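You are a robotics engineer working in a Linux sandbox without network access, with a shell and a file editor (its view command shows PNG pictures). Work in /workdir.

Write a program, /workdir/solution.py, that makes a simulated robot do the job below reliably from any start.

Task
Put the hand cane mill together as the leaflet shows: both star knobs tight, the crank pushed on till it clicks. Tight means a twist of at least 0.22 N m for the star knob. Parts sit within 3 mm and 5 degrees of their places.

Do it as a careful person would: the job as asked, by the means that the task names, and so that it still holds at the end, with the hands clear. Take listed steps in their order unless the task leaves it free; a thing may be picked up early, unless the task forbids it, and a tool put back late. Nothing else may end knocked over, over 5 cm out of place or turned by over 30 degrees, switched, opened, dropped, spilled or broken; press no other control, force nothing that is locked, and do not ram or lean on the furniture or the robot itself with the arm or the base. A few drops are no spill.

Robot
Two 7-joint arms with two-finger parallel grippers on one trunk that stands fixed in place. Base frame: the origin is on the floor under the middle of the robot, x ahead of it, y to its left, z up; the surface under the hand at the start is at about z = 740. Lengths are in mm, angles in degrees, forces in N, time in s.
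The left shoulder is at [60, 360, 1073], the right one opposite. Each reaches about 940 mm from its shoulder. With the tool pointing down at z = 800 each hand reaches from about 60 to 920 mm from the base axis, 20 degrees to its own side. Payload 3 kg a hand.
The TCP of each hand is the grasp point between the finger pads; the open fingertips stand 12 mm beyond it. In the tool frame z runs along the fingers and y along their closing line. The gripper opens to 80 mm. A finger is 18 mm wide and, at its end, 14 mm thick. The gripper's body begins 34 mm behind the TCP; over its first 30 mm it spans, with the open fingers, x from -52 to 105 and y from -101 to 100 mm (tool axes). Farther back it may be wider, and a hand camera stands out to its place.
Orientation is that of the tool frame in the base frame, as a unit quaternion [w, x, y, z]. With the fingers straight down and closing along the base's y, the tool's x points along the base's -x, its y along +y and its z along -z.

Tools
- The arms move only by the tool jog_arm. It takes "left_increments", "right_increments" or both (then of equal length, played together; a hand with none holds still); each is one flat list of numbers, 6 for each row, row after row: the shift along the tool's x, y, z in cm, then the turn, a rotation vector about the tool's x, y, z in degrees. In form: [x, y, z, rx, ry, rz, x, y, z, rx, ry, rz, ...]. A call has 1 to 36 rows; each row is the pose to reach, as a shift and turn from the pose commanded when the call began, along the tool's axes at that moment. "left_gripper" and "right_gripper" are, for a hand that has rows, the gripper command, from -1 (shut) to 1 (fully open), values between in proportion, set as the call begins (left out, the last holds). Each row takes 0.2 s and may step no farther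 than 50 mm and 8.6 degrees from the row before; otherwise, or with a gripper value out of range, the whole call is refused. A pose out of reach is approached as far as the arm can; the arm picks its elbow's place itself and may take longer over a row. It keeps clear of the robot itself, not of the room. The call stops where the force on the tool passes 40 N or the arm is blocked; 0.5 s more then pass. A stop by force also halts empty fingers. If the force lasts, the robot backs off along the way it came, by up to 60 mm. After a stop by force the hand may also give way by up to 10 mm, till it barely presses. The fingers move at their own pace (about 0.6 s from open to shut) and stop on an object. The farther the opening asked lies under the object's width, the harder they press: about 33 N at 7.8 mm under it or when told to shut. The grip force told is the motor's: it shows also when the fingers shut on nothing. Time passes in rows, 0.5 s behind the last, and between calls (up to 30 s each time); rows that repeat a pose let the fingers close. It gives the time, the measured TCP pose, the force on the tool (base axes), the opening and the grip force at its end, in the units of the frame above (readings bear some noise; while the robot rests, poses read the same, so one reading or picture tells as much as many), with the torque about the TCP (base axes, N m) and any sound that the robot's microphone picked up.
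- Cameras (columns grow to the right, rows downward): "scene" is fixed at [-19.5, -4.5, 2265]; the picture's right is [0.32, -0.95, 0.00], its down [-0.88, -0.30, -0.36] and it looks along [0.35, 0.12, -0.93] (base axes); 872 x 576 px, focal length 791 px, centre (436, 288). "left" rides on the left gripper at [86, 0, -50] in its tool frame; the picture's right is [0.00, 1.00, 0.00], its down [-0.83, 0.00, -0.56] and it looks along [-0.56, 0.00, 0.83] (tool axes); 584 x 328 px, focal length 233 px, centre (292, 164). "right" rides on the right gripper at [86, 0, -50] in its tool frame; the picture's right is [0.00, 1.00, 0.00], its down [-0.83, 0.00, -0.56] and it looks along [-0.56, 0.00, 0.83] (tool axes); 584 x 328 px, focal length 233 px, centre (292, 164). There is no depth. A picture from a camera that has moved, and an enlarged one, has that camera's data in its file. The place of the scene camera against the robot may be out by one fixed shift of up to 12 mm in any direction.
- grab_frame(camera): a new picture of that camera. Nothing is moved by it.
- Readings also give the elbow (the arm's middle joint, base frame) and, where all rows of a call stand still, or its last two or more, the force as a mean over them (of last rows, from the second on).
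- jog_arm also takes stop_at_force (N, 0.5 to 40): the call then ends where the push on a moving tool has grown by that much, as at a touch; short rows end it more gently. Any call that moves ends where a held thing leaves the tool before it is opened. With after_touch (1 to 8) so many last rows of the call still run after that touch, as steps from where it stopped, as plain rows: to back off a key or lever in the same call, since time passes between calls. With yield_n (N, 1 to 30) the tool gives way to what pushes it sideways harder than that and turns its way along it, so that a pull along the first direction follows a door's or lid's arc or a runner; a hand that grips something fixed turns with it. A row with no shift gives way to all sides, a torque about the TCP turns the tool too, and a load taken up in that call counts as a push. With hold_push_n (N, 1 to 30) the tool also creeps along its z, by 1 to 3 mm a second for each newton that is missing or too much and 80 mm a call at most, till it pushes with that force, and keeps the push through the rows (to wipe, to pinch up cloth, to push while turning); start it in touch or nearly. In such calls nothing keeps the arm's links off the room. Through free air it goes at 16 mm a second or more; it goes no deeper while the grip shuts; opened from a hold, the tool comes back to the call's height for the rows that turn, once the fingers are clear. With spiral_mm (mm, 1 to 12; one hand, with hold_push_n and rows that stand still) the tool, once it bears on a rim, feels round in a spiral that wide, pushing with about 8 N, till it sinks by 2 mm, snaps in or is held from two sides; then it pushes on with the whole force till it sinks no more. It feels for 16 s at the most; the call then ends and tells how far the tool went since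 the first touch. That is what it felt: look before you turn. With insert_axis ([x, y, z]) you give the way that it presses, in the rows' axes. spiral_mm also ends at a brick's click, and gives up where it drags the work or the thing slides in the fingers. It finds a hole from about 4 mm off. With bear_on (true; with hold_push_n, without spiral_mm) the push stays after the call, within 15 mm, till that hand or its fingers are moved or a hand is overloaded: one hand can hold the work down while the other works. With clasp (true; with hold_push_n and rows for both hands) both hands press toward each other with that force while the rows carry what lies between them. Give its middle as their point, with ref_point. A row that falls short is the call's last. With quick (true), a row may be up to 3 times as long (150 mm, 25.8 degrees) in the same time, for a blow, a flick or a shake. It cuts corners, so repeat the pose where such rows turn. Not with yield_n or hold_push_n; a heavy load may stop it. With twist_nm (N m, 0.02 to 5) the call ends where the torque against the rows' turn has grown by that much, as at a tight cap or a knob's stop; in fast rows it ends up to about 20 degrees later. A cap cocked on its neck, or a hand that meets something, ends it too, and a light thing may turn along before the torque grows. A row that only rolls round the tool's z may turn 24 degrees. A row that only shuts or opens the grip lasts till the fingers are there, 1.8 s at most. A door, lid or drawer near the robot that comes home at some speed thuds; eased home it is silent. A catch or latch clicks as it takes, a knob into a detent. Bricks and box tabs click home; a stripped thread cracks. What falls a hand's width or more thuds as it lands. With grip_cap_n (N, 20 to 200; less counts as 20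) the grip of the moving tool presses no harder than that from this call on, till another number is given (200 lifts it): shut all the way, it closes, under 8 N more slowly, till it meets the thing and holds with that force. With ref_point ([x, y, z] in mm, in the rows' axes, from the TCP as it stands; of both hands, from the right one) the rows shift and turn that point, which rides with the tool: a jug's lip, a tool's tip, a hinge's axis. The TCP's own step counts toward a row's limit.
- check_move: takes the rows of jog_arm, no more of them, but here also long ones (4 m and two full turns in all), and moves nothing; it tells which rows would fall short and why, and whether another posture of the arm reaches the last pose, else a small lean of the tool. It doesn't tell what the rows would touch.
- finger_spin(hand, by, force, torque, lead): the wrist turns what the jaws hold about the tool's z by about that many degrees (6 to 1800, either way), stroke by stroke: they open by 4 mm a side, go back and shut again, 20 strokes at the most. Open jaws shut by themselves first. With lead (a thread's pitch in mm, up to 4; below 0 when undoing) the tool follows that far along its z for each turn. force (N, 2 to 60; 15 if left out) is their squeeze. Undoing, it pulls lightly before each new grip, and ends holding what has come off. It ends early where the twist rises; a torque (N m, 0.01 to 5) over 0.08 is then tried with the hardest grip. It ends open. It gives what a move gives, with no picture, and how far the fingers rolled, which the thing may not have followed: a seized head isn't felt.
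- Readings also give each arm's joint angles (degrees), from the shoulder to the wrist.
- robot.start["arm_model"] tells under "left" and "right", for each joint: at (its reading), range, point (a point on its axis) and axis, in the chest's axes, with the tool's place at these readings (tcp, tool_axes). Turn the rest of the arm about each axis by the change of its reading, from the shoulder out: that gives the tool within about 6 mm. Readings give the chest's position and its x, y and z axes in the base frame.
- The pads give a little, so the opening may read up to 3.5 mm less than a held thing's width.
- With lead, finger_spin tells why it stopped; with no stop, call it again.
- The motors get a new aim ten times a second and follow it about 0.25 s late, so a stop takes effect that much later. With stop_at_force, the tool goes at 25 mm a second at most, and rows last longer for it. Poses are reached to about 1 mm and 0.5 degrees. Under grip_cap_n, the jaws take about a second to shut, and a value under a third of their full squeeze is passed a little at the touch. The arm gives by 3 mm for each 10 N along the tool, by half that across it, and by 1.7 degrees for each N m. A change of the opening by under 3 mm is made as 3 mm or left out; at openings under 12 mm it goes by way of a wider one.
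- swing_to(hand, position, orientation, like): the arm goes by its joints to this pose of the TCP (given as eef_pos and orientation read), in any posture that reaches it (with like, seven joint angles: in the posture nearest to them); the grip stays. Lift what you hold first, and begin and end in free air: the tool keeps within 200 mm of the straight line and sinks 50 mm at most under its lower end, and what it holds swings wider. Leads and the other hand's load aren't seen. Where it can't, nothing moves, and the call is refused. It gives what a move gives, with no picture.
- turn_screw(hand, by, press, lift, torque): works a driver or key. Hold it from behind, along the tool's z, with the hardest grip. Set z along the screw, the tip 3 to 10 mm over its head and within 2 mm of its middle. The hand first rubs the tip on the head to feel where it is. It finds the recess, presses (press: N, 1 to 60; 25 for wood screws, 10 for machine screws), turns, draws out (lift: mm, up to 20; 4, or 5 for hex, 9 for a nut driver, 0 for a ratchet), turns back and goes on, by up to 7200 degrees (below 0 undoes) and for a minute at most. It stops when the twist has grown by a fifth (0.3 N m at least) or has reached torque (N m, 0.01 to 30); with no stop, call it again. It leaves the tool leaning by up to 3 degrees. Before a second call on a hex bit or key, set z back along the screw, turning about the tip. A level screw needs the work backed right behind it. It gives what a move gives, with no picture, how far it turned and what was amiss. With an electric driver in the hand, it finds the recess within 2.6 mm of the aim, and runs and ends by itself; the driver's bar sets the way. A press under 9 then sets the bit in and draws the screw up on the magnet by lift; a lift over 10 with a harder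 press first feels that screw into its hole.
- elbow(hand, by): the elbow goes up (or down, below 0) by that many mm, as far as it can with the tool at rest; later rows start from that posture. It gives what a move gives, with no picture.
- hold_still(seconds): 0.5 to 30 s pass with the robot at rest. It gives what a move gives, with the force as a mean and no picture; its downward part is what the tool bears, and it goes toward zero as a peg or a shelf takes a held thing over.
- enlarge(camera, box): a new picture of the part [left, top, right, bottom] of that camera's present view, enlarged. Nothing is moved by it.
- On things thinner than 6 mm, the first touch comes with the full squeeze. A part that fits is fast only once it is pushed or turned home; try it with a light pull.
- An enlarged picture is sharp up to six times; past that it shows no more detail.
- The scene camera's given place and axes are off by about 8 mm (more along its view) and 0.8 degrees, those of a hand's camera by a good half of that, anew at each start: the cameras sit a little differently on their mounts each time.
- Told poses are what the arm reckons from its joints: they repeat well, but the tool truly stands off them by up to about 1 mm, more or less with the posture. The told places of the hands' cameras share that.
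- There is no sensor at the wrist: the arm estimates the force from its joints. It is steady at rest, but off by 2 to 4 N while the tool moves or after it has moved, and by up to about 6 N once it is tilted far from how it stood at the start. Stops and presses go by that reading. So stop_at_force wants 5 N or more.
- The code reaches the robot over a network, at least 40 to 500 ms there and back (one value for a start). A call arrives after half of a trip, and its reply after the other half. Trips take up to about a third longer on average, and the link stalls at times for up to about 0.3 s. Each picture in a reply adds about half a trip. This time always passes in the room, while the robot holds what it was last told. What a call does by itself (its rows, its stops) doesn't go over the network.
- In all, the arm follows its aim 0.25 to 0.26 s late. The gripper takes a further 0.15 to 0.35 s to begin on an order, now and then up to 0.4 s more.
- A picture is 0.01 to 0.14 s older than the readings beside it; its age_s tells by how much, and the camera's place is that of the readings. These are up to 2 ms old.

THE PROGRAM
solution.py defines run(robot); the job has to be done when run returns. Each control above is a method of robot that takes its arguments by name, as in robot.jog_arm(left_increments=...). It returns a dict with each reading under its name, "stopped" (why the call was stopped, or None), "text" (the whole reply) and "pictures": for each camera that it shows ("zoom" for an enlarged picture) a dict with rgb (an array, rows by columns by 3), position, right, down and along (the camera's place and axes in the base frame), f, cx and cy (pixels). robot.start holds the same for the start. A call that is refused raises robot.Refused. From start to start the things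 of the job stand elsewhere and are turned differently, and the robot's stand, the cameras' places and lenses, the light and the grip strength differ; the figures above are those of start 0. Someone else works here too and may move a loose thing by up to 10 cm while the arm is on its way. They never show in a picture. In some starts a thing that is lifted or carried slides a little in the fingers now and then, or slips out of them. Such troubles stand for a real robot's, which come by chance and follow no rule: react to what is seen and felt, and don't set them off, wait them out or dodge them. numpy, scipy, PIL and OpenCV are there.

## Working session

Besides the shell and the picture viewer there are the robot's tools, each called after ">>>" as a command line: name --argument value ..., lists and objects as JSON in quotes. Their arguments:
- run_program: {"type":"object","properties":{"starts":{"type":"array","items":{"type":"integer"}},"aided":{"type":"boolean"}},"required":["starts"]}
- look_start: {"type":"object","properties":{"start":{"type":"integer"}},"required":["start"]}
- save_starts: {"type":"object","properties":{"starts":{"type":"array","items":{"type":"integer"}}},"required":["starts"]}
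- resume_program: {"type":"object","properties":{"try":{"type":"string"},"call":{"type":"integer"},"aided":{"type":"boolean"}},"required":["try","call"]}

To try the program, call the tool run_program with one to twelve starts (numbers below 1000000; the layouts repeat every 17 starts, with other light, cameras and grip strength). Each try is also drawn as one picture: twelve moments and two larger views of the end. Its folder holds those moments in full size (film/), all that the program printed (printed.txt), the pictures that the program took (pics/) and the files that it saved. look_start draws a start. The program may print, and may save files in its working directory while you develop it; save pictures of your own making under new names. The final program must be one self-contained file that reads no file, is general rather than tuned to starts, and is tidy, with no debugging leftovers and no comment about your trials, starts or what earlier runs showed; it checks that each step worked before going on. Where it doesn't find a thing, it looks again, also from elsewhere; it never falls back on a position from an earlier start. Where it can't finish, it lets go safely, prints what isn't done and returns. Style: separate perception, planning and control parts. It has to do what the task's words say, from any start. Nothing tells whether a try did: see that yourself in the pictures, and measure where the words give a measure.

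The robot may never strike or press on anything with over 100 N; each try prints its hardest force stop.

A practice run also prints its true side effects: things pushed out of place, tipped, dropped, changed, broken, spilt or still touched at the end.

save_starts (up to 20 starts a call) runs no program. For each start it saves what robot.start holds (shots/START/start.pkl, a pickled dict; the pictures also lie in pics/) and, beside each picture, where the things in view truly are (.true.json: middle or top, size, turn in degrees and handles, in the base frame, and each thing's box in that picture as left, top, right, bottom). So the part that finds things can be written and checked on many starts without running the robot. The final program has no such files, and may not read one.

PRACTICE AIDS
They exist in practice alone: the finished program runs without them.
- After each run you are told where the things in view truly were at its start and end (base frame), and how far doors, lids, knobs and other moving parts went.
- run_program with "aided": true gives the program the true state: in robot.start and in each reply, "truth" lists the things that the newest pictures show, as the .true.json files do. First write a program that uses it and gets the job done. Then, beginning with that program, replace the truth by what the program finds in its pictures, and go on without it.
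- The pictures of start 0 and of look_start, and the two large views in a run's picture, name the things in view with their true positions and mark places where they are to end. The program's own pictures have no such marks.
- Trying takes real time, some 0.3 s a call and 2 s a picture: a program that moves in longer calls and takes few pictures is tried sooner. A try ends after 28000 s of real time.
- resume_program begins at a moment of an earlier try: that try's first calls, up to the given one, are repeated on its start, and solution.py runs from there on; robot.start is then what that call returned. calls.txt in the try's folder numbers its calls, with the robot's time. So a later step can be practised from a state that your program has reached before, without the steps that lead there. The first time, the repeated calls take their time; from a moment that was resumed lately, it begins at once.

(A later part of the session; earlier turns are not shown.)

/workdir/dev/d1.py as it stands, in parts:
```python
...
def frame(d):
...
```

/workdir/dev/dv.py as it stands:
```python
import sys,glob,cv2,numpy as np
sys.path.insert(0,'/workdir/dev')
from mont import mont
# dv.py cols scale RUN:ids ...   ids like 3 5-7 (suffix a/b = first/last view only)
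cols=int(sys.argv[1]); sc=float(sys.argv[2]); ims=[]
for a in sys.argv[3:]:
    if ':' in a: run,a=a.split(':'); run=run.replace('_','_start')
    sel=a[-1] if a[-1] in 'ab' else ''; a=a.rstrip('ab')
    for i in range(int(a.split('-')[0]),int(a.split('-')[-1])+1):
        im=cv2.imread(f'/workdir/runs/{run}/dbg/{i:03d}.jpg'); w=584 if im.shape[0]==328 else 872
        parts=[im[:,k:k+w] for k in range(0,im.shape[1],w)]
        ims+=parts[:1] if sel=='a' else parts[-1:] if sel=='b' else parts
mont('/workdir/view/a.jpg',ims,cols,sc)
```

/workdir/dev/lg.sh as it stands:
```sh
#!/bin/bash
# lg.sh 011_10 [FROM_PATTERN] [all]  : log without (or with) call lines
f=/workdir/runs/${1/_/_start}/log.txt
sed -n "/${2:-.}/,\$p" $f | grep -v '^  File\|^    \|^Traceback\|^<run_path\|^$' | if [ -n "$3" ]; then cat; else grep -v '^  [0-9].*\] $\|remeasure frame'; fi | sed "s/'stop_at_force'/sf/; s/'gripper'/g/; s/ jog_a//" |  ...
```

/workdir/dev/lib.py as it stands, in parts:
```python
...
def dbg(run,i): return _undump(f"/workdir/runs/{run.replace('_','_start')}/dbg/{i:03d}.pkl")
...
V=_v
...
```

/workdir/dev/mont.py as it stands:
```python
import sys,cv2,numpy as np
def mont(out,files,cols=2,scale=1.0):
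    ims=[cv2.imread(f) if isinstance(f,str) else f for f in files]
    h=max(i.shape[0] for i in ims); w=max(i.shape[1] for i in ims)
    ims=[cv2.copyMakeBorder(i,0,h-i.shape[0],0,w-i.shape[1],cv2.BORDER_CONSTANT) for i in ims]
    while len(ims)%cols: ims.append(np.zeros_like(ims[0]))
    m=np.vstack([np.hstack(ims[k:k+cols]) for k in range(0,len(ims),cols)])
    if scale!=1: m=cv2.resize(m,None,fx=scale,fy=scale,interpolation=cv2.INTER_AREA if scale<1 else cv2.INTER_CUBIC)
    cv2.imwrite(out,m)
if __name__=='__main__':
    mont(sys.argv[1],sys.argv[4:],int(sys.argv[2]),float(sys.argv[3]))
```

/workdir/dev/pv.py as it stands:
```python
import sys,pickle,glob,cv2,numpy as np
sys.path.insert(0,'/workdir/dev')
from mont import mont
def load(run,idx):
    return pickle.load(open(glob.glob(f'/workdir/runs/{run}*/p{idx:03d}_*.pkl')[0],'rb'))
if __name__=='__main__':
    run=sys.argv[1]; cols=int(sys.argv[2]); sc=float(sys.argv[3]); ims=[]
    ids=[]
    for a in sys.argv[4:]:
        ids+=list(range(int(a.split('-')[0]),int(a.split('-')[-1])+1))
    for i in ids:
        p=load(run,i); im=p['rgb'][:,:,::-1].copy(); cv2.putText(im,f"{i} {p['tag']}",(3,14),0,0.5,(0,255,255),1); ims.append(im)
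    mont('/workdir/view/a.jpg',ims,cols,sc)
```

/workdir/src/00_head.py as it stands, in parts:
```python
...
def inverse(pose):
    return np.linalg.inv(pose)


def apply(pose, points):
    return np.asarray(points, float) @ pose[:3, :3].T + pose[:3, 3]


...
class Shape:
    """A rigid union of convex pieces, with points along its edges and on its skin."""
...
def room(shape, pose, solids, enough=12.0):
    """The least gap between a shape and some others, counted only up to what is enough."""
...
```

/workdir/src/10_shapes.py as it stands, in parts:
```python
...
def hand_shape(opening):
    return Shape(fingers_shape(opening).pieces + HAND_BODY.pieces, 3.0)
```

```bash
cd /workdir && cat dev/stats.py; for s in 12 13 15 16 4 2; do echo "--- $s"; grep -h "SETBACK\|^refresh\|^identify\|MOVE\|^leads\|False\|->" runs/025_start$s/log.txt | uniq | cut -c1-140 | head -30; done
```

```text
import sys,glob,re,numpy as np,collections
run=sys.argv[1]; S=collections.defaultdict(list); odd=[]
for f in sorted(glob.glob(f'/workdir/runs/{run}_start*/log.txt')):
    s=f.split('_start')[1].split('/')[0]
    for l in open(f):
        m=re.match(r'(inspect|held|confirm) (.{5}).*? (\d\.\d\d|-0.\d\d) .*?\[([^\]]*)\](?: truth-est \[([^\]]*)\])?',l)
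        if l.startswith('calib'): S['calib','frame'].append((float(l.split('score ')[1][:4]),0))
        if not m or '->' in l: continue
        d=np.array(m[4].split(),float); e=np.array((m[5] or '0 0 0').split(),float); err=np.linalg.norm(e)
        if err<4: S[m[1],m[2]].append((float(m[3]),np.linalg.norm(e[:2])))
        if (m[1]=='held' and (abs(d[:3]).max()>1.2 or abs(d[4])>1.5 or 2.5<err<30)) or (m[1]=='confirm' and 'False' in l): odd.append(f'{s}: {l.strip()[:125]}')
for k in dict.fromkeys(k for _,k in S):
    print(k,' | '.join(f"{w[:4]} n{len(v)} {min(x for x,_ in v):.2f}/{np.median([x for x,_ in v]):.2f} e{max(x for _,x in v):.1f}" for w in('calib','inspect','held','confirm') if (v:=S.get((w,k)))))
if len(sys.argv)>2: print('\n'.join(odd[:int(sys.argv[2])]))
--- 12
remeasure juice  False [0.0 0.0 0.0 -0.0 -0.0 0.0]
identify short  [640 506 776] True short  0.44 [633 429 775] up [-0.00 0.00 1.00] truth-est [0.6 1.4 0.6] tilt 90 <19>
!! SETBACK the tall bearing block stuck 8 mm short of where it was to go
PLAN long roller left MOVE from [717 413] to [450 513 763] cost 4+4 w 43.6 lean 12
identify gear c [784 351 818] True gear c 0.48 [789 350 811] up [-0.00 0.00 1.00] truth-est [0.6 0.6 -0.1] tilt 0 <70>
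remeasure frame False [-0.0 -0.0 0.0 -0.0 -0.0 -0.0]
--- 13
remeasure juice  False [0.0 0.0 0.0 0.0 -0.0 -0.0]
!! SETBACK the low bearing block slipped out of the fingers
refresh new low bearing block [587 -86 753] 0.63 up [-1.0 0.0 0.0] truth-est [0.4 2.1 -0.5] tilt 90
identify low be [587 -87 753] True low be 0.66 [587 -84 752] up [-1.00 -0.00 -0.01] truth-est [0.1 -0.2 0.4] tilt 90 <12>
PLAN low bearing block left MOVE from [619 -67] to [450 390 740] cost 5+5 w 25 lean 18
refresh gone short roller [713 412 775] 0.32 up [-0.0 -0.0 1.0] truth-est [-86.2 -35.0 0.6] tilt 90
refresh new short roller [720 417 763] 0.22 up [0.0 0.0 1.0] truth-est [-92.8 -40.3 12.8] tilt 90
PLAN low bearing block right MOVE from [582 -91] to [626 -428 752] cost 3+3 w 38 lean 0
identify low be [630 -420 753] True low be 0.67 [630 -421 751] up [-1.00 -0.00 0.00] truth-est [0.1 -0.1 0.8] tilt 90 <21>
PLAN low bearing block right MOVE from [626 -429] to [331 239 741] cost 10+10 w 38 lean 54
!! SETBACK the right hand did not arrive: stopped in row 31 (right hand): the held thing left the tool; the commanded pose is now the measur
!! SETBACK the low bearing block slipped out of the fingers
refresh new low bearing block [405 112 749] 0.64 up [0.0 -0.0 1.0] truth-est [3.7 -1.7 0.1] tilt 0
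identify low be [405 111 749] True low be 0.72 [409 109 748] up [0.01 -0.00 1.00] truth-est [0.0 0.5 1.0] tilt 0 <23>
identify short  [696 490 766] True long r 0.43 [712 388 776] up [0.00 -0.00 1.00] truth-est [-0.9 1.4 0.2] tilt 90 <28>
refresh new short roller [629 385 776] 0.33 up [0.0 0.0 1.0] truth-est [-1.9 -8.5 0.2] tilt 90
identify short  [606 459 776] True short  0.47 [628 376 776] up [0.00 -0.00 1.00] truth-est [-0.7 1.3 0.2] tilt 90 <29>
identify gear c [641 577 818] True gear c 0.38 [642 559 811] up [0.00 -0.00 1.00] truth-est [-0.1 0.5 -0.1] tilt 0 <74>
remeasure frame False [-0.0 -0.0 0.0 -0.0 0.0 -0.0]
--- 15
PLAN low bearing block left MOVE from [719 138] to [540 420 740] cost 12+6 w 25 lean 6
identify short  [717 477 776] True short  0.36 [716 402 775] up [0.00 -0.00 1.00] truth-est [-0.4 1.3 0.7] tilt 90 <21>
!! SETBACK the tall bearing block is no longer as it was
refresh new tall bearing block [639 -43 764] 0.59 up [0.0 -0.0 1.0] truth-est [-0.0 -0.1 -0.5] tilt 0
identify tall b [639 -43 766] True tall b 0.67 [640 -43 763] up [0.00 -0.00 1.00] truth-est [-0.6 0.1 0.6] tilt 0 <27>
identify long r [802 475 776] True long r 0.33 [800 388 776] up [-0.00 -0.00 1.00] truth-est [-1.0 1.5 0.2] tilt 90 <37>
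PLAN pinned bearing block left MOVE from [866 224] to [540 420 740] cost 23+9 w 8 lean 18
PLAN rubber buffer right MOVE from [825 -126] to [540 -120 740] cost 6+5 w 22 lean 18
identify gear c [844 573 818] True gear c 0.61 [839 570 811] up [0.00 0.00 1.00] truth-est [-0.8 0.6 0.0] tilt 0 <74>
PLAN gear cover left MOVE from [839 570] to [600 600 740] cost 3+3 w 72 lean 6
remeasure frame False [0.0 0.0 -0.0 -0.0 -0.0 0.0]
--- 16
PLAN short roller left MOVE from [610 463] to [335 -188 763] cost 2+2 w 43.6 lean 0
identify short  [585 546 775] True short  0.40 [613 474 775] up [-0.00 -0.00 1.00] truth-est [-0.7 1.2 1.0] tilt 90 <7>
PLAN pulp sieve left MOVE from [478 509] to [330 -180 740] cost 14+4 w 4.8 lean 12
PLAN short roller left MOVE from [615 464] to [335 -188 763] cost 2+2 w 43.6 lean 0
remeasure juice  False [-0.0 0.0 0.0 0.0 -0.0 -0.0]
PLAN tall bearing block right MOVE from [819 -68] to [330 300 740] cost 3+4 w 25 lean 6
PLAN pinned bearing block right MOVE from [433 163] to [330 300 740] cost 3+4 w 38 lean 0
identify gear c [692 677 817] True gear c 0.50 [704 683 811] up [-0.00 -0.00 1.00] truth-est [0.4 0.6 0.3] tilt 0 <71>
!! SETBACK the gear cover stuck 6 mm short of where it was to go
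remeasure frame False [0.0 0.0 0.0 -0.0 -0.0 0.0]
--- 4
remeasure juice  False [0.0 0.0 0.0 -0.0 -0.0 -0.0]
confirm pulp s False 0.56 vis 0.59 [0.0 0.0 0.0 -0.0 -0.0 -0.0] truth-est [1.9 -3.6 0.2] tilt 0 <10>
!! SETBACK the low bearing block was not where the fingers reached for it
refresh new low bearing block [429 181 749] 0.59 up [-0.0 -0.0 1.0] truth-est [0.2 -0.3 0.1] tilt 0
identify low be [429 181 749] True low be 0.60 [429 182 748] up [0.00 0.01 1.00] truth-est [0.3 -0.8 1.3] tilt 0 <17>
PLAN low bearing block right MOVE from [429 181] to [330 0 740] cost 4+3 w 38 lean 1
identify short  [654 471 776] True short  0.45 [653 398 775] up [-0.00 0.00 1.00] truth-est [0.8 0.9 0.8] tilt 90 <25>
identify short  [655 475 776] True short  0.44 [653 398 776] up [-0.00 -0.00 1.00] truth-est [0.9 1.2 0.2] tilt 90 <27>
refresh gone rubber buffer [503 43 747] 0.59 up [-0.0 0.0 1.0] truth-est [1.7 -0.5 0.6] tilt 0
refresh new rubber buffer [503 44 748] 0.58 up [0.0 -0.0 1.0] truth-est [1.8 -0.6 0.0] tilt 0
PLAN tall bearing block right MOVE from [575 44] to [330 0 740] cost 4+4 w 38 lean 0
refresh gone rubber buffer [503 44 748] 0.58 up [0.0 -0.0 1.0] truth-est [285.8 -204.6 0.0] tilt 0
refresh new rubber buffer [503 44 748] 0.58 up [0.0 -0.0 1.0] truth-est [1.8 -0.6 0.0] tilt 0
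PLAN pinned bearing block right MOVE from [597 -10] to [330 0 740] cost 3+3 w 38 lean 0
refresh gone star knob [486 -34 753] 0.60 up [-0.0 -0.0 1.0] truth-est [1.7 -0.7 0.6] tilt 0
!! SETBACK the left arm refused a move: it found no way there; nothing moved
refresh new star knob [489 -37 754] 0.50 up [-0.0 -0.0 -1.0] truth-est [-1.0 1.5 0.0] tilt 0
identify rubber [503 43 748] True rubber 0.80 [504 43 747] up [0.00 -0.00 1.00] truth-est [0.7 -0.5 1.1] tilt 0 <57>
PLAN rubber buffer right MOVE from [504 43] to [330 30 740] cost 6+5 w 22 lean 18
identify star k [489 -36 751] True star k 0.70 [487 -35 753] up [-0.01 -0.00 1.00] truth-est [0.6 0.1 1.2] tilt 0 <72>
identify gear c [679 585 818] True gear c 0.55 [684 585 811] up [-0.00 -0.00 1.00] truth-est [-0.4 0.3 0.1] tilt 0 <81>
remeasure frame False [0.0 0.0 0.0 -0.0 0.0 -0.0]
--- 2
remeasure juice  False [-0.0 0.0 0.0 0.0 0.0 -0.0]
identify short  [721 437 776] True short  0.47 [727 358 776] up [-0.00 0.00 1.00] truth-est [-0.7 1.5 0.2] tilt 90 <19>
PLAN tall bearing block right MOVE from [898 -186] to [540 -180 740] cost 7+7 w 38 lean 24
refresh gone rubber buffer [658 -17 748] 0.75 up [-0.0 -0.0 1.0] truth-est [0.9 -0.5 0.3] tilt 0
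refresh new rubber buffer [658 -17 748] 0.74 up [-0.0 0.0 1.0] truth-est [0.7 0.5 -0.0] tilt 0
PLAN pinned bearing block right MOVE from [821 -11] to [540 -150 740] cost 5+5 w 25 lean 18
identify rubber [658 -18 748] True rubber 0.71 [659 -17 747] up [0.00 0.01 1.00] truth-est [0.3 -0.1 1.0] tilt 0 <48>
PLAN rubber buffer right MOVE from [659 -17] to [510 -60 740] cost 2+2 w 22 lean 0
identify gear c [867 559 818] True gear c 0.72 [861 562 811] up [0.00 -0.00 1.00] truth-est [0.4 0.0 -0.5] tilt 0 <71>
PLAN gear cover left MOVE from [861 562] to [660 600 740] cost 4+4 w 32 lean 0
!! SETBACK the left hand did not arrive: out of reach
```

```bash
cd /workdir && cat > dev/ctx.sh <<'EOF'
#!/bin/bash
# ctx.sh 025_12 PATTERN BEFORE AFTER [N]: call lines round the first N matches
grep -m${5:-1} -B$3 -A$4 -- "$2" /workdir/runs/${1/_/_start}/log.txt | sed -E "s/ q \[[^]]*\]/${Q:+&}/; s/'stop_at_force'/sf/; s/'gripper'/g/; s/ jog_a//; s/, 'insert_axis': \[[^]]*\]//; s/'stopped': .stopped in //" | cut -c1-${W:-210}
EOF
chmod +x dev/ctx.sh; dev/ctx.sh 025_12 "stuck 8 mm" 16 8; echo; dev/ctx.sh 025_16 "stuck 6 mm" 16 3; echo; Q=1 dev/ctx.sh 025_4 "not where the fingers" 8 1
```

```text
remeasure frame True [0.0 -0.2 -0.0 0.0 -0.0 0.0]
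  207 382s r n2 {sf: 8.0} [541.7 170.8 990.7] F [-1 1 -4] M [-0.16 0.07 0.06] w 25.0 
  208 383s r n1 {sf: 8.0} [541.7 170.8 990.9] F [-1 1 -3] M [-0.15 0.07 0.06] w 25.0 
  209 384s r n1 {sf: 8.0} [542.3 171.9 990.7] F [-1 2 -3] M [-0.18 0.18 -0.02] w 25.0 
  210 385s r n1 {sf: 8.0} [542.3 171.8 990.9] F [-1 2 -3] M [-0.17 0.18 -0.02] w 25.0 
  211 386s r n1 {sf: 8.0} [540.8 171.7 991.5] F [-1 2 -2] M [-0.25 0.12 0.00] w 25.0 
  212 388s r n9 {sf: 8.0} [541.1 171.9 948.1] F [-1 2 -3] M [-0.33 0.02 -0.01] w 25.0 
held tall b 0.77 [-0.2 -0.1 -0.0 0.1 0.1 -0.0] truth-est [0.7 -0.0 0.6] tilt 0 <30>
remeasure frame True [0.0 -0.2 0.0 0.0 0.0 0.0]
  215 390s r n2 {sf: 8.0} [542.0 170.9 949.5] F [-2 2 -4] M [-0.21 -0.07 -0.02] w 25.0 
  216 391s r n1 {sf: 8.0} [542.0 171.0 949.3] F [-2 2 -3] M [-0.21 -0.07 -0.01] w 25.0 
  217 395s r n16 {sf: 8.0} [542.1 171.3 880.7] F [-2 1 -2] M [-0.04 0.05 0.13] w 25.0 ## {row 16 (right hand): TOUCH"}
  218 413s r n3 {'hold_push_n': 8.0, 'spiral_mm': 3} [542.0 171.1 880.7] F [-1 3 -3] M [-0.01 0.07 0.18] w 25.0 ## {'the right tool went since the first touch': [-0.2, -0.3, 0.0]}
  219 414s r n2 {sf: 8.0} [542.0 171.0 880.7] F [-2 2 -2] M [-0.14 0.10 0.14] w 25.0 ## {row 2 (right hand): TOUCH"}
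  220 431s r n3 {'hold_push_n': 8.0, 'spiral_mm': 5} [541.7 171.2 880.4] F [-4 -2 5] M [0.00 -0.18 0.23] w 25.0 ## {'the right tool went since the first touch': [-0.2, 0.2, -0.2]}
  221 432s r n2 {sf: 8.0} [541.7 171.2 880.4] F [-1 2 -2] M [-0.13 -0.10 -0.04] w 25.0 ## {row 2 (right hand): TOUCH"}
!! SETBACK the tall bearing block stuck 8 mm short of where it was to go
  222 438s r n23 {sf: 25} [542.1 172.8 992.0] F [-1 3 -4] M [-0.31 0.10 -0.09] w 25.0 
  223 441s r n14  [396.1 77.9 833.4] F [-0 1 -2] M [-0.11 0.09 -0.04] w 25.0 
held tall b 0.78 [0.2 0.0 0.2 0.1 -0.5 -0.0] truth-est [0.1 -0.9 1.4] tilt 0 <31>
  226 446s r n16 {sf: 8.0} [394.6 77.4 789.5] F [-0 2 -1] M [-0.24 0.09 0.06] w 25.0 
  227 448s r n1 {g: -0.03} [395.4 76.7 789.7] F [-0 2 1] M [-0.29 0.08 0.01] w 38.9 
  228 449s r n4  [394.6 78.3 853.8] F [-1 1 -2] M [-0.29 0.11 0.07] w 38.9 
  229 452s r n11  [395.6 77.3 1080.9] F [-1 2 -0] M [-0.27 0.14 -0.05] w 38.9 
  230 456s r swing n0  [100.4 -689.6 1132.9] F [-0 0 1] M [-0.06 0.14 0.05] w 38.9 

  498 1174s l n33 {sf: 8.0} [545.4 276.0 935.2] F [1 -0 -2] M [0.10 -0.04 0.02] w 71.7 
held gear c 0.43 [0.1 -0.1 -0.1 -0.1 0.3 0.1] truth-est [-0.2 0.7 1.3] tilt 0 <74>
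remeasure frame True [0.0 -0.7 0.1 0.0 -0.0 -0.0]
  500 1175s l n2 {sf: 8.0} [546.9 276.7 935.0] F [1 -2 -2] M [0.24 0.08 0.02] w 71.7 
  501 1176s l n1 {sf: 8.0} [547.4 277.0 935.1] F [1 -2 -3] M [0.26 0.04 -0.08] w 71.7 
  502 1179s l n12 {sf: 8.0} [548.3 269.8 908.0] F [1 -1 -3] M [0.15 0.11 0.03] w 71.7 
held gear c 0.42 [0.1 -0.0 -0.1 -0.0 0.0 0.1] truth-est [-0.1 0.5 1.4] tilt 1 <75>
remeasure frame True [-0.2 -0.6 0.1 0.0 0.0 0.0]
  504 1181s l n2 {sf: 8.0} [547.2 269.5 908.1] F [1 -1 -3] M [0.04 0.10 0.12] w 71.7 
  505 1182s l n1 {sf: 8.0} [547.2 269.5 908.1] F [1 -1 -3] M [0.03 0.15 0.09] w 71.7 
  506 1182s l n1 {sf: 8.0} [547.8 269.8 908.2] F [0 -2 -3] M [0.21 0.06 -0.04] w 71.7 
  507 1184s l n6 {sf: 8.0} [547.5 269.8 902.3] F [2 -1 -1] M [0.16 0.08 0.03] w 71.7 ## {row 5 (left hand): TOUCH"}
  508 1202s l n3 {'hold_push_n': 8.0, 'spiral_mm': 3} [547.2 270.7 900.8] F [2 2 6] M [0.11 0.16 -0.01] w 71.7 ## {'the left tool went since the first touch': [-0.2, 1.0, -1.6]}
  509 1203s l n3 {sf: 8.0} [547.2 270.7 900.8] F [1 0 0] M [0.08 0.10 -0.04] w 71.7 ## {row 3 (left hand): TOUCH"}
  510 1220s l n3 {'hold_push_n': 8.0, 'spiral_mm': 5} [544.4 267.3 900.4] F [6 -0 3] M [0.02 -0.43 0.09] w 71.7 ## {'the left tool went since the first touch': [-3.0, -3.5, -0.2]}
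  511 1221s l n3 {sf: 8.0} [545.6 267.6 900.2] F [0 0 -1] M [0.18 0.03 0.02] w 71.7 ## {row 3 (left hand): TOUCH"}
!! SETBACK the gear cover stuck 6 mm short of where it was to go
  512 1229s l n36 {sf: 25} [548.4 273.8 1074.7] F [1 1 -3] M [0.07 0.02 -0.05] w 71.7 
  513 1230s l n4 {sf: 25} [547.9 275.1 1094.4] F [1 0 -2] M [0.16 0.25 -0.17] w 71.7 
  514 1237s l n29  [701.3 676.9 927.9] F [1 -1 -1] M [0.27 0.10 -0.02] w 71.7 

PLAN low bearing block right seat from [429 181] to [534 222 793] cost 16+6 w 25 lean 0
  126 235s l n8  [542.1 104.8 1080.0] F [-1 2 -1] M [-0.20 -0.02 -0.08] w 31.8 q [21 -1 7 118 -0 63 27] 
  127 238s l swing n0  [99.8 690.1 1132.8] F [-0 3 1] M [-0.14 0.01 -0.13] w 31.8 q [-83 -41 0 147 0 74 -23] 
  128 243s r swing n0  [374.0 103.4 1079.6] F [3 2 0] M [-0.28 0.12 0.20] w 12.6 q [44 2 12 115 -0 63 -6] 
  129 247s r n13 {g: -0.2} [434.0 191.1 825.5] F [-2 2 -0] M [-0.40 -0.14 0.11] w 32.4 q [47 39 10 100 -10 41 -1] 
inspect low be  0.63 [0.2 -0.1 0.0 -0.0 -0.0 0.2] truth-est [-0.1 -0.1 0.7] tilt 0 <16>
  132 251s r n15 {sf: 8.0} [433.5 190.3 762.4] F [2 1 2] M [-0.33 0.20 0.27] w 32.4 q [48 47 9 98 -11 36 -0] ## {row 15 (right hand): TOUCH"}
  133 252s r n1 {g: -0.2} [433.5 190.3 762.4] F [2 2 2] M [-0.32 0.20 0.28] w 32.4 q [48 47 9 98 -11 36 -0] 
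!! SETBACK the low bearing block was not where the fingers reached for it
  134 256s r n17  [375.6 104.1 1080.0] F [2 1 0] M [-0.26 0.15 0.12] w 32.4 q [41 2 15 114 -0 64 -6] 
```

```bash
cd /workdir && dev/py dev/stats.py 025 | tail -7; for s in 12 13 15 4 16; do echo "-- $s"; grep -h "^calib" runs/025_start$s/log.txt | tail -1 | cut -c40-; dev/ctx.sh 025_$s "confirm gear" 7 0 | grep -v "n[12] {sf"; done; dev/py dev/dv.py 2 1.4 025_16:74-75
```

```text
long  insp n10 0.33/0.45 e1.7 | held n17 0.34/0.50 e1.9 | conf n8 0.35/0.46 e1.8
pinne insp n21 0.56/0.67 e1.5 | held n36 0.51/0.69 e1.6 | conf n16 0.38/0.60 e1.3
rubbe insp n19 0.71/0.77 e1.1 | held n35 0.55/0.68 e1.5 | conf n16 0.56/0.66 e1.2
bridg insp n8 0.58/0.74 e0.9 | held n16 0.63/0.72 e0.9 | conf n8 0.60/0.69 e0.8
star  insp n44 0.58/0.68 e1.7 | held n88 0.39/0.66 e1.6 | conf n13 0.39/0.59 e1.3
gear  insp n8 0.29/0.60 e1.1 | held n20 0.37/0.48 e1.5 | conf n5 0.33/0.40 e0.9
crank insp n5 0.42/0.47 e1.3 | held n10 0.41/0.54 e0.9 | conf n5 0.74/0.74 e0.9
-- 12
] frame [552.83 113.07 739.62 0.00 0.01 1.38] score 0.63 <2>
  511 1261s l n12 {sf: 8.0} [550.4 213.2 908.4] F [0 -0 -2] M [0.09 -0.15 0.01] w 71.8 
held gear c 0.43 [-0.2 -0.0 0.2 -0.0 0.1 -0.0] truth-est [0.7 0.5 0.7] tilt 0 <74>
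remeasure frame True [-0.3 -1.0 0.2 0.0 0.0 0.0]
  514 1264s l n6 {sf: 8.0} [550.8 213.0 894.9] F [0 -0 -1] M [0.06 -0.31 0.06] w 71.8 
  515 1266s l n1 {g: 0.98} [550.6 213.0 893.9] F [0 -0 -1] M [0.04 -0.16 0.02] w 78.8 
  516 1268s l n6  [549.8 214.4 967.3] F [-1 -0 -2] M [0.13 -0.39 -0.15] w 78.8 
confirm gear c True 0.40 vis 0.90 [1.3 0.1 -0.2 0.0 0.1 0.2] truth-est [0.3 -0.4 0.0] tilt 0 <75>
-- 13
] frame [548.56 87.32 739.66 -0.01 -0.00 -3.62] score 0.64 <2>
  576 1483s l n6 {sf: 8.0} [556.7 187.6 903.1] F [0 0 2] M [-0.30 -0.01 0.16] w 71.8 ## {row 5 (left hand): TOUCH"}
  577 1490s l n3 {'hold_push_n': 8.0, 'spiral_mm': 3} [555.6 186.5 895.0] F [0 -1 4] M [0.09 0.23 -0.10] w 71.8 ## {row 3 (left hand): it sank and bears again, or is held from two sides', 'the left tool went si
  579 1493s l n1 {g: 0.98} [555.4 186.7 894.0] F [0 -0 3] M [-0.01 0.02 -0.02] w 78.8 
  580 1495s l n6  [555.9 187.1 967.0] F [1 0 2] M [-0.20 0.25 -0.08] w 78.8 
confirm gear c True 0.33 vis 0.92 [1.5 0.7 -0.3 0.0 -0.0 0.3] truth-est [-0.0 0.6 0.2] tilt 0 <79>
-- 15
2] frame [623.89 154.23 739.57 -0.01 -0.00 -5.64] score 0.59 <2>
  531 1295s l n6 {sf: 8.0} [634.2 254.3 902.2] F [0 -1 -1] M [0.14 -0.05 0.12] w 71.9 ## {row 5 (left hand): TOUCH"}
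  532 1313s l n3 {'hold_push_n': 8.0, 'spiral_mm': 3} [635.6 255.8 895.1] F [-5 -2 6] M [-0.24 -0.17 -0.21] w 71.9 ## {'the left tool went since the first touch': [0.9, 1.5, 0.0]}
  534 1317s l n1 {g: 0.98} [635.7 256.0 895.1] F [-1 -0 -1] M [-0.02 -0.24 0.03] w 78.9 
  535 1319s l n6  [636.5 257.0 961.2] F [-1 -0 -1] M [0.08 -0.12 -0.05] w 78.9 
confirm gear c True 0.51 vis 0.88 [0.9 0.7 -0.1 0.1 0.0 0.3] truth-est [-0.6 0.4 0.1] tilt 0 <81>
-- 4
] frame [533.14 163.32 739.41 0.00 0.01 -1.14] score 0.59 <2>
  647 1454s l n6 {sf: 8.0} [535.6 263.6 894.0] F [2 2 2] M [-0.18 0.35 0.16] w 71.7 
  648 1456s l n1 {g: 0.98} [535.4 263.5 893.0] F [3 2 -1] M [-0.18 0.28 0.18] w 78.9 
  649 1457s l n6  [535.9 263.3 966.6] F [1 4 -3] M [-0.24 0.03 -0.09] w 78.9 
confirm gear c True 0.47 vis 0.94 [1.5 -0.7 -0.2 -0.0 0.1 0.1] truth-est [0.7 -0.5 0.2] tilt 0 <86>
-- 16
frame [551.91 168.38 739.23 -0.01 0.00 2.83] score 0.63 <2>
  547 1293s l n6 {sf: 8.0} [547.7 269.6 902.7] F [-1 -1 -1] M [0.23 -0.08 0.08] w 71.7 ## {row 6 (left hand): TOUCH"}
  548 1310s l n3 {'hold_push_n': 8.0, 'spiral_mm': 3} [547.6 270.6 901.4] F [0 -2 6] M [0.10 0.17 0.10] w 71.7 ## {'the left tool went since the first touch': [0.0, 0.8, -1.2]}
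  549 1311s l n3 {sf: 8.0} [548.1 271.1 901.0] F [0 -1 -2] M [0.18 0.15 0.09] w 71.7 ## {row 3 (left hand): TOUCH"}
  550 1326s l n3 {'hold_push_n': 8.0, 'spiral_mm': 5} [550.0 273.3 894.1] F [2 -1 0] M [0.22 0.17 -0.02] w 71.7 ## {row 3 (left hand): it sank and bears again, or is held from two sides', 'the left tool went si
  552 1328s l n1 {g: 0.98} [549.9 273.3 894.1] F [2 -1 -1] M [0.22 0.18 -0.02] w 78.9 
  553 1330s l n6  [550.2 273.7 967.0] F [2 0 -1] M [0.24 0.23 -0.14] w 78.9 
confirm gear c True 0.38 vis 0.88 [0.7 0.5 -0.2 0.1 0.0 -0.5] truth-est [0.3 -0.4 0.4] tilt 0 <81>
```

View /workdir/view/a.jpg

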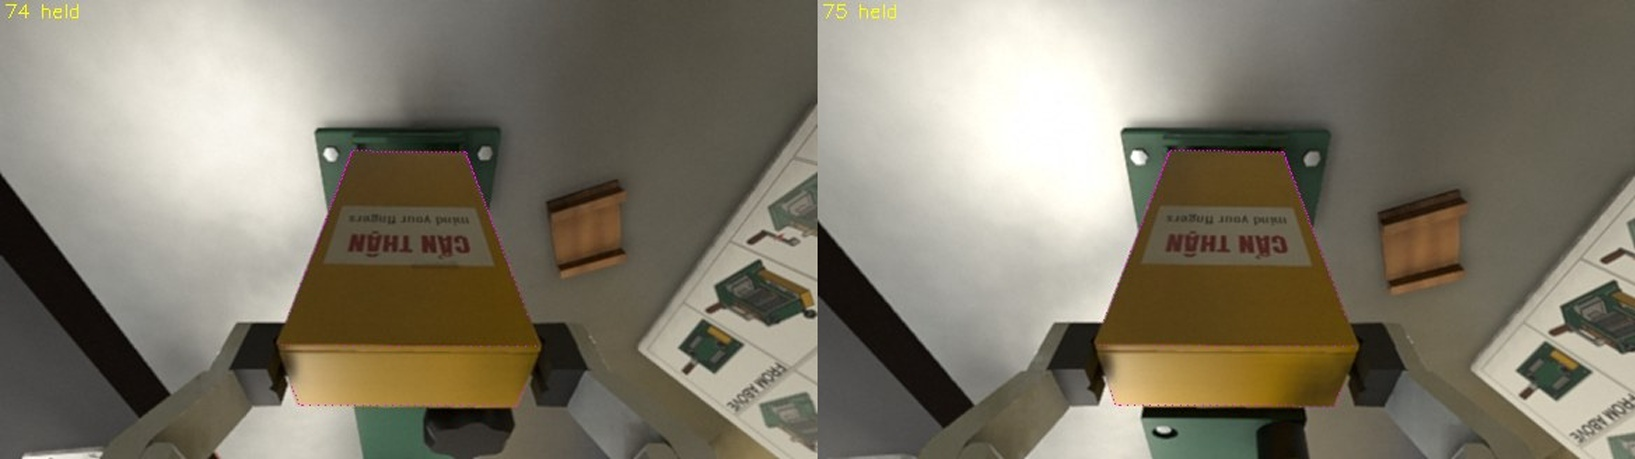

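```bash
cd /workdir && cat > /tmp/t.py <<'EOF'
from lib import *
views,(sc,th)=dbg('025_4',16); tool=views[0].blockers[0][1].copy(); tool[:3,3]=433.5,190.3,762.4
print(tool)
for o in sc.things:
    for k,p in enumerate(hand_shape(32).pieces):
        r=room(Shape([p]),tool,[o.solid],8)
        if r<8 and o is not th: print(o.kind.name,k,round(r,1),V(p.corners.min(0),0),V(p.corners.max(0),0))
print(apply(inverse(tool)@sc.frame.pose,[[-70,-80,0],[-70,117,0],[-55,43,33],[-55,-43,33],[-21,58,164],[-29,51,150],[-29,66,150]]))
EOF
dev/py /tmp/t.py; dev/py dev/dv.py 1 1.3 025_4:16; dev/ctx.sh 025_4 "refused a move" 4 6; W=150 dev/lg.sh 025_16 "STEP 1" | head -14
```

```text
[[ -0.46  -0.89   0.   433.5 ]
 [ -0.89   0.46   0.   190.3 ]
 [ -0.    -0.    -1.   762.4 ]
 [  0.     0.     0.     1.  ]]
frame 0 4.9 [-9 -26 -5] [9 -16 12]
frame 1 3.2 [-9 -30 -5] [9 -26 12]
frame 8 5.1 [-29 -100 -107] [29 100 -34]
low bearing block 8 3.2 [-29 -100 -107] [29 100 -34]
juice pan 2 7.3 [-10 -42 -23] [10 -24 -5]
[[  80.87  -73.5    22.74]
 [ -95.79   13.68   23.27]
 [ -36.18  -32.53   -9.9 ]
 [  40.94  -70.59  -10.13]
 [ -65.09  -56.44 -140.8 ]
 [ -55.23  -52.35 -126.83]
 [ -68.68  -45.72 -126.79]]
==== STEP 7 rubber buffer call 415 t 741.2
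refresh gone star knob [486 -34 753] 0.60 up [-0.0 -0.0 1.0] truth-est [1.7 -0.7 0.6] tilt 0
  425 752s l n8  [539.2 105.6 1079.7] F [-0 2 -1] M [-0.09 -0.07 -0.03] w 31.8 
  426 swing_to REFUSED it found no way there; nothing moved
!! SETBACK the left arm refused a move: it found no way there; nothing moved
  427 756s l n19  [485.3 511.6 1101.7] F [1 1 1] M [-0.07 -0.17 0.05] w 31.8 
  428 758s l elbow n0 {'by': 300} [485.7 511.4 1102.0] F [-1 2 1] M [-0.12 -0.21 0.08] w 31.8 
  429 761s l swing n0  [99.5 689.5 1133.3] F [-0 4 1] M [-0.26 -0.09 -0.04] w 31.8 
refresh new star knob [489 -37 754] 0.50 up [-0.0 -0.0 -1.0] truth-est [-1.0 1.5 0.0] tilt 0
  432 767s l swing n0  [505.4 19.5 1079.6] F [0 3 -0] M [-0.35 -0.16 -0.12] w 31.8 
  433 770s l n10 {g: 1.0} [525.6 3.3 918.5] F [-1 3 1] M [-0.23 -0.04 0.11] w 80.1 
==== STEP 1 pulp sieve call 67 t 107.3
PLAN short roller left MOVE from [610 463] to [335 -188 763] cost 2+2 w 43.6 lean 0
identify short  [585 546 775] True short  0.40 [613 474 775] up [-0.00 -0.00 1.00] truth-est [-0.7 1.2 1.0] tilt 90 <7>
PLAN pulp sieve left MOVE from [478 509] to [330 -180 740] cost 14+4 w 4.8 lean 12
inspect pulp s  0.52 [0.7 5.5 0.0 -0.0 0.0 -0.8] truth-est [0.6 0.3 0.5] tilt 0 <8>
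touch_up short  [0.0 0.0 0.0 -0.0 0.0 0.0]
PLAN short roller left MOVE from [615 464] to [335 -188 763] cost 2+2 w 43.6 lean 0
inspect short   0.44 [-0.1 0.5 0.0 -0.0 -0.0 0.2] truth-est [-0.4 0.8 1.0] tilt 90 <9>
touch_up long r [7.7 -0.9 0.0 0.0 0.0 -0.8]
held short  0.48 [-0.1 -0.0 -1.8 -0.0 -0.1 0.3] truth-est [0.3 1.1 -0.5] tilt 91 <10>
PLAN pulp sieve left seat from [483 510] to [552 168 761] cost 2+0 w 4.8 lean 0
inspect pulp s  0.61 [-0.2 0.1 0.0 0.0 -0.0 0.3] truth-est [0.6 0.0 0.5] tilt 0 <11>
held pulp s 0.68 [-0.3 0.0 -0.5 -0.1 -0.3 0.1] truth-est [0.6 -0.3 0.4] tilt 0 <12>
remeasure juice  True [-0.0 -0.4 0.0 -0.0 0.0 -0.0]
```

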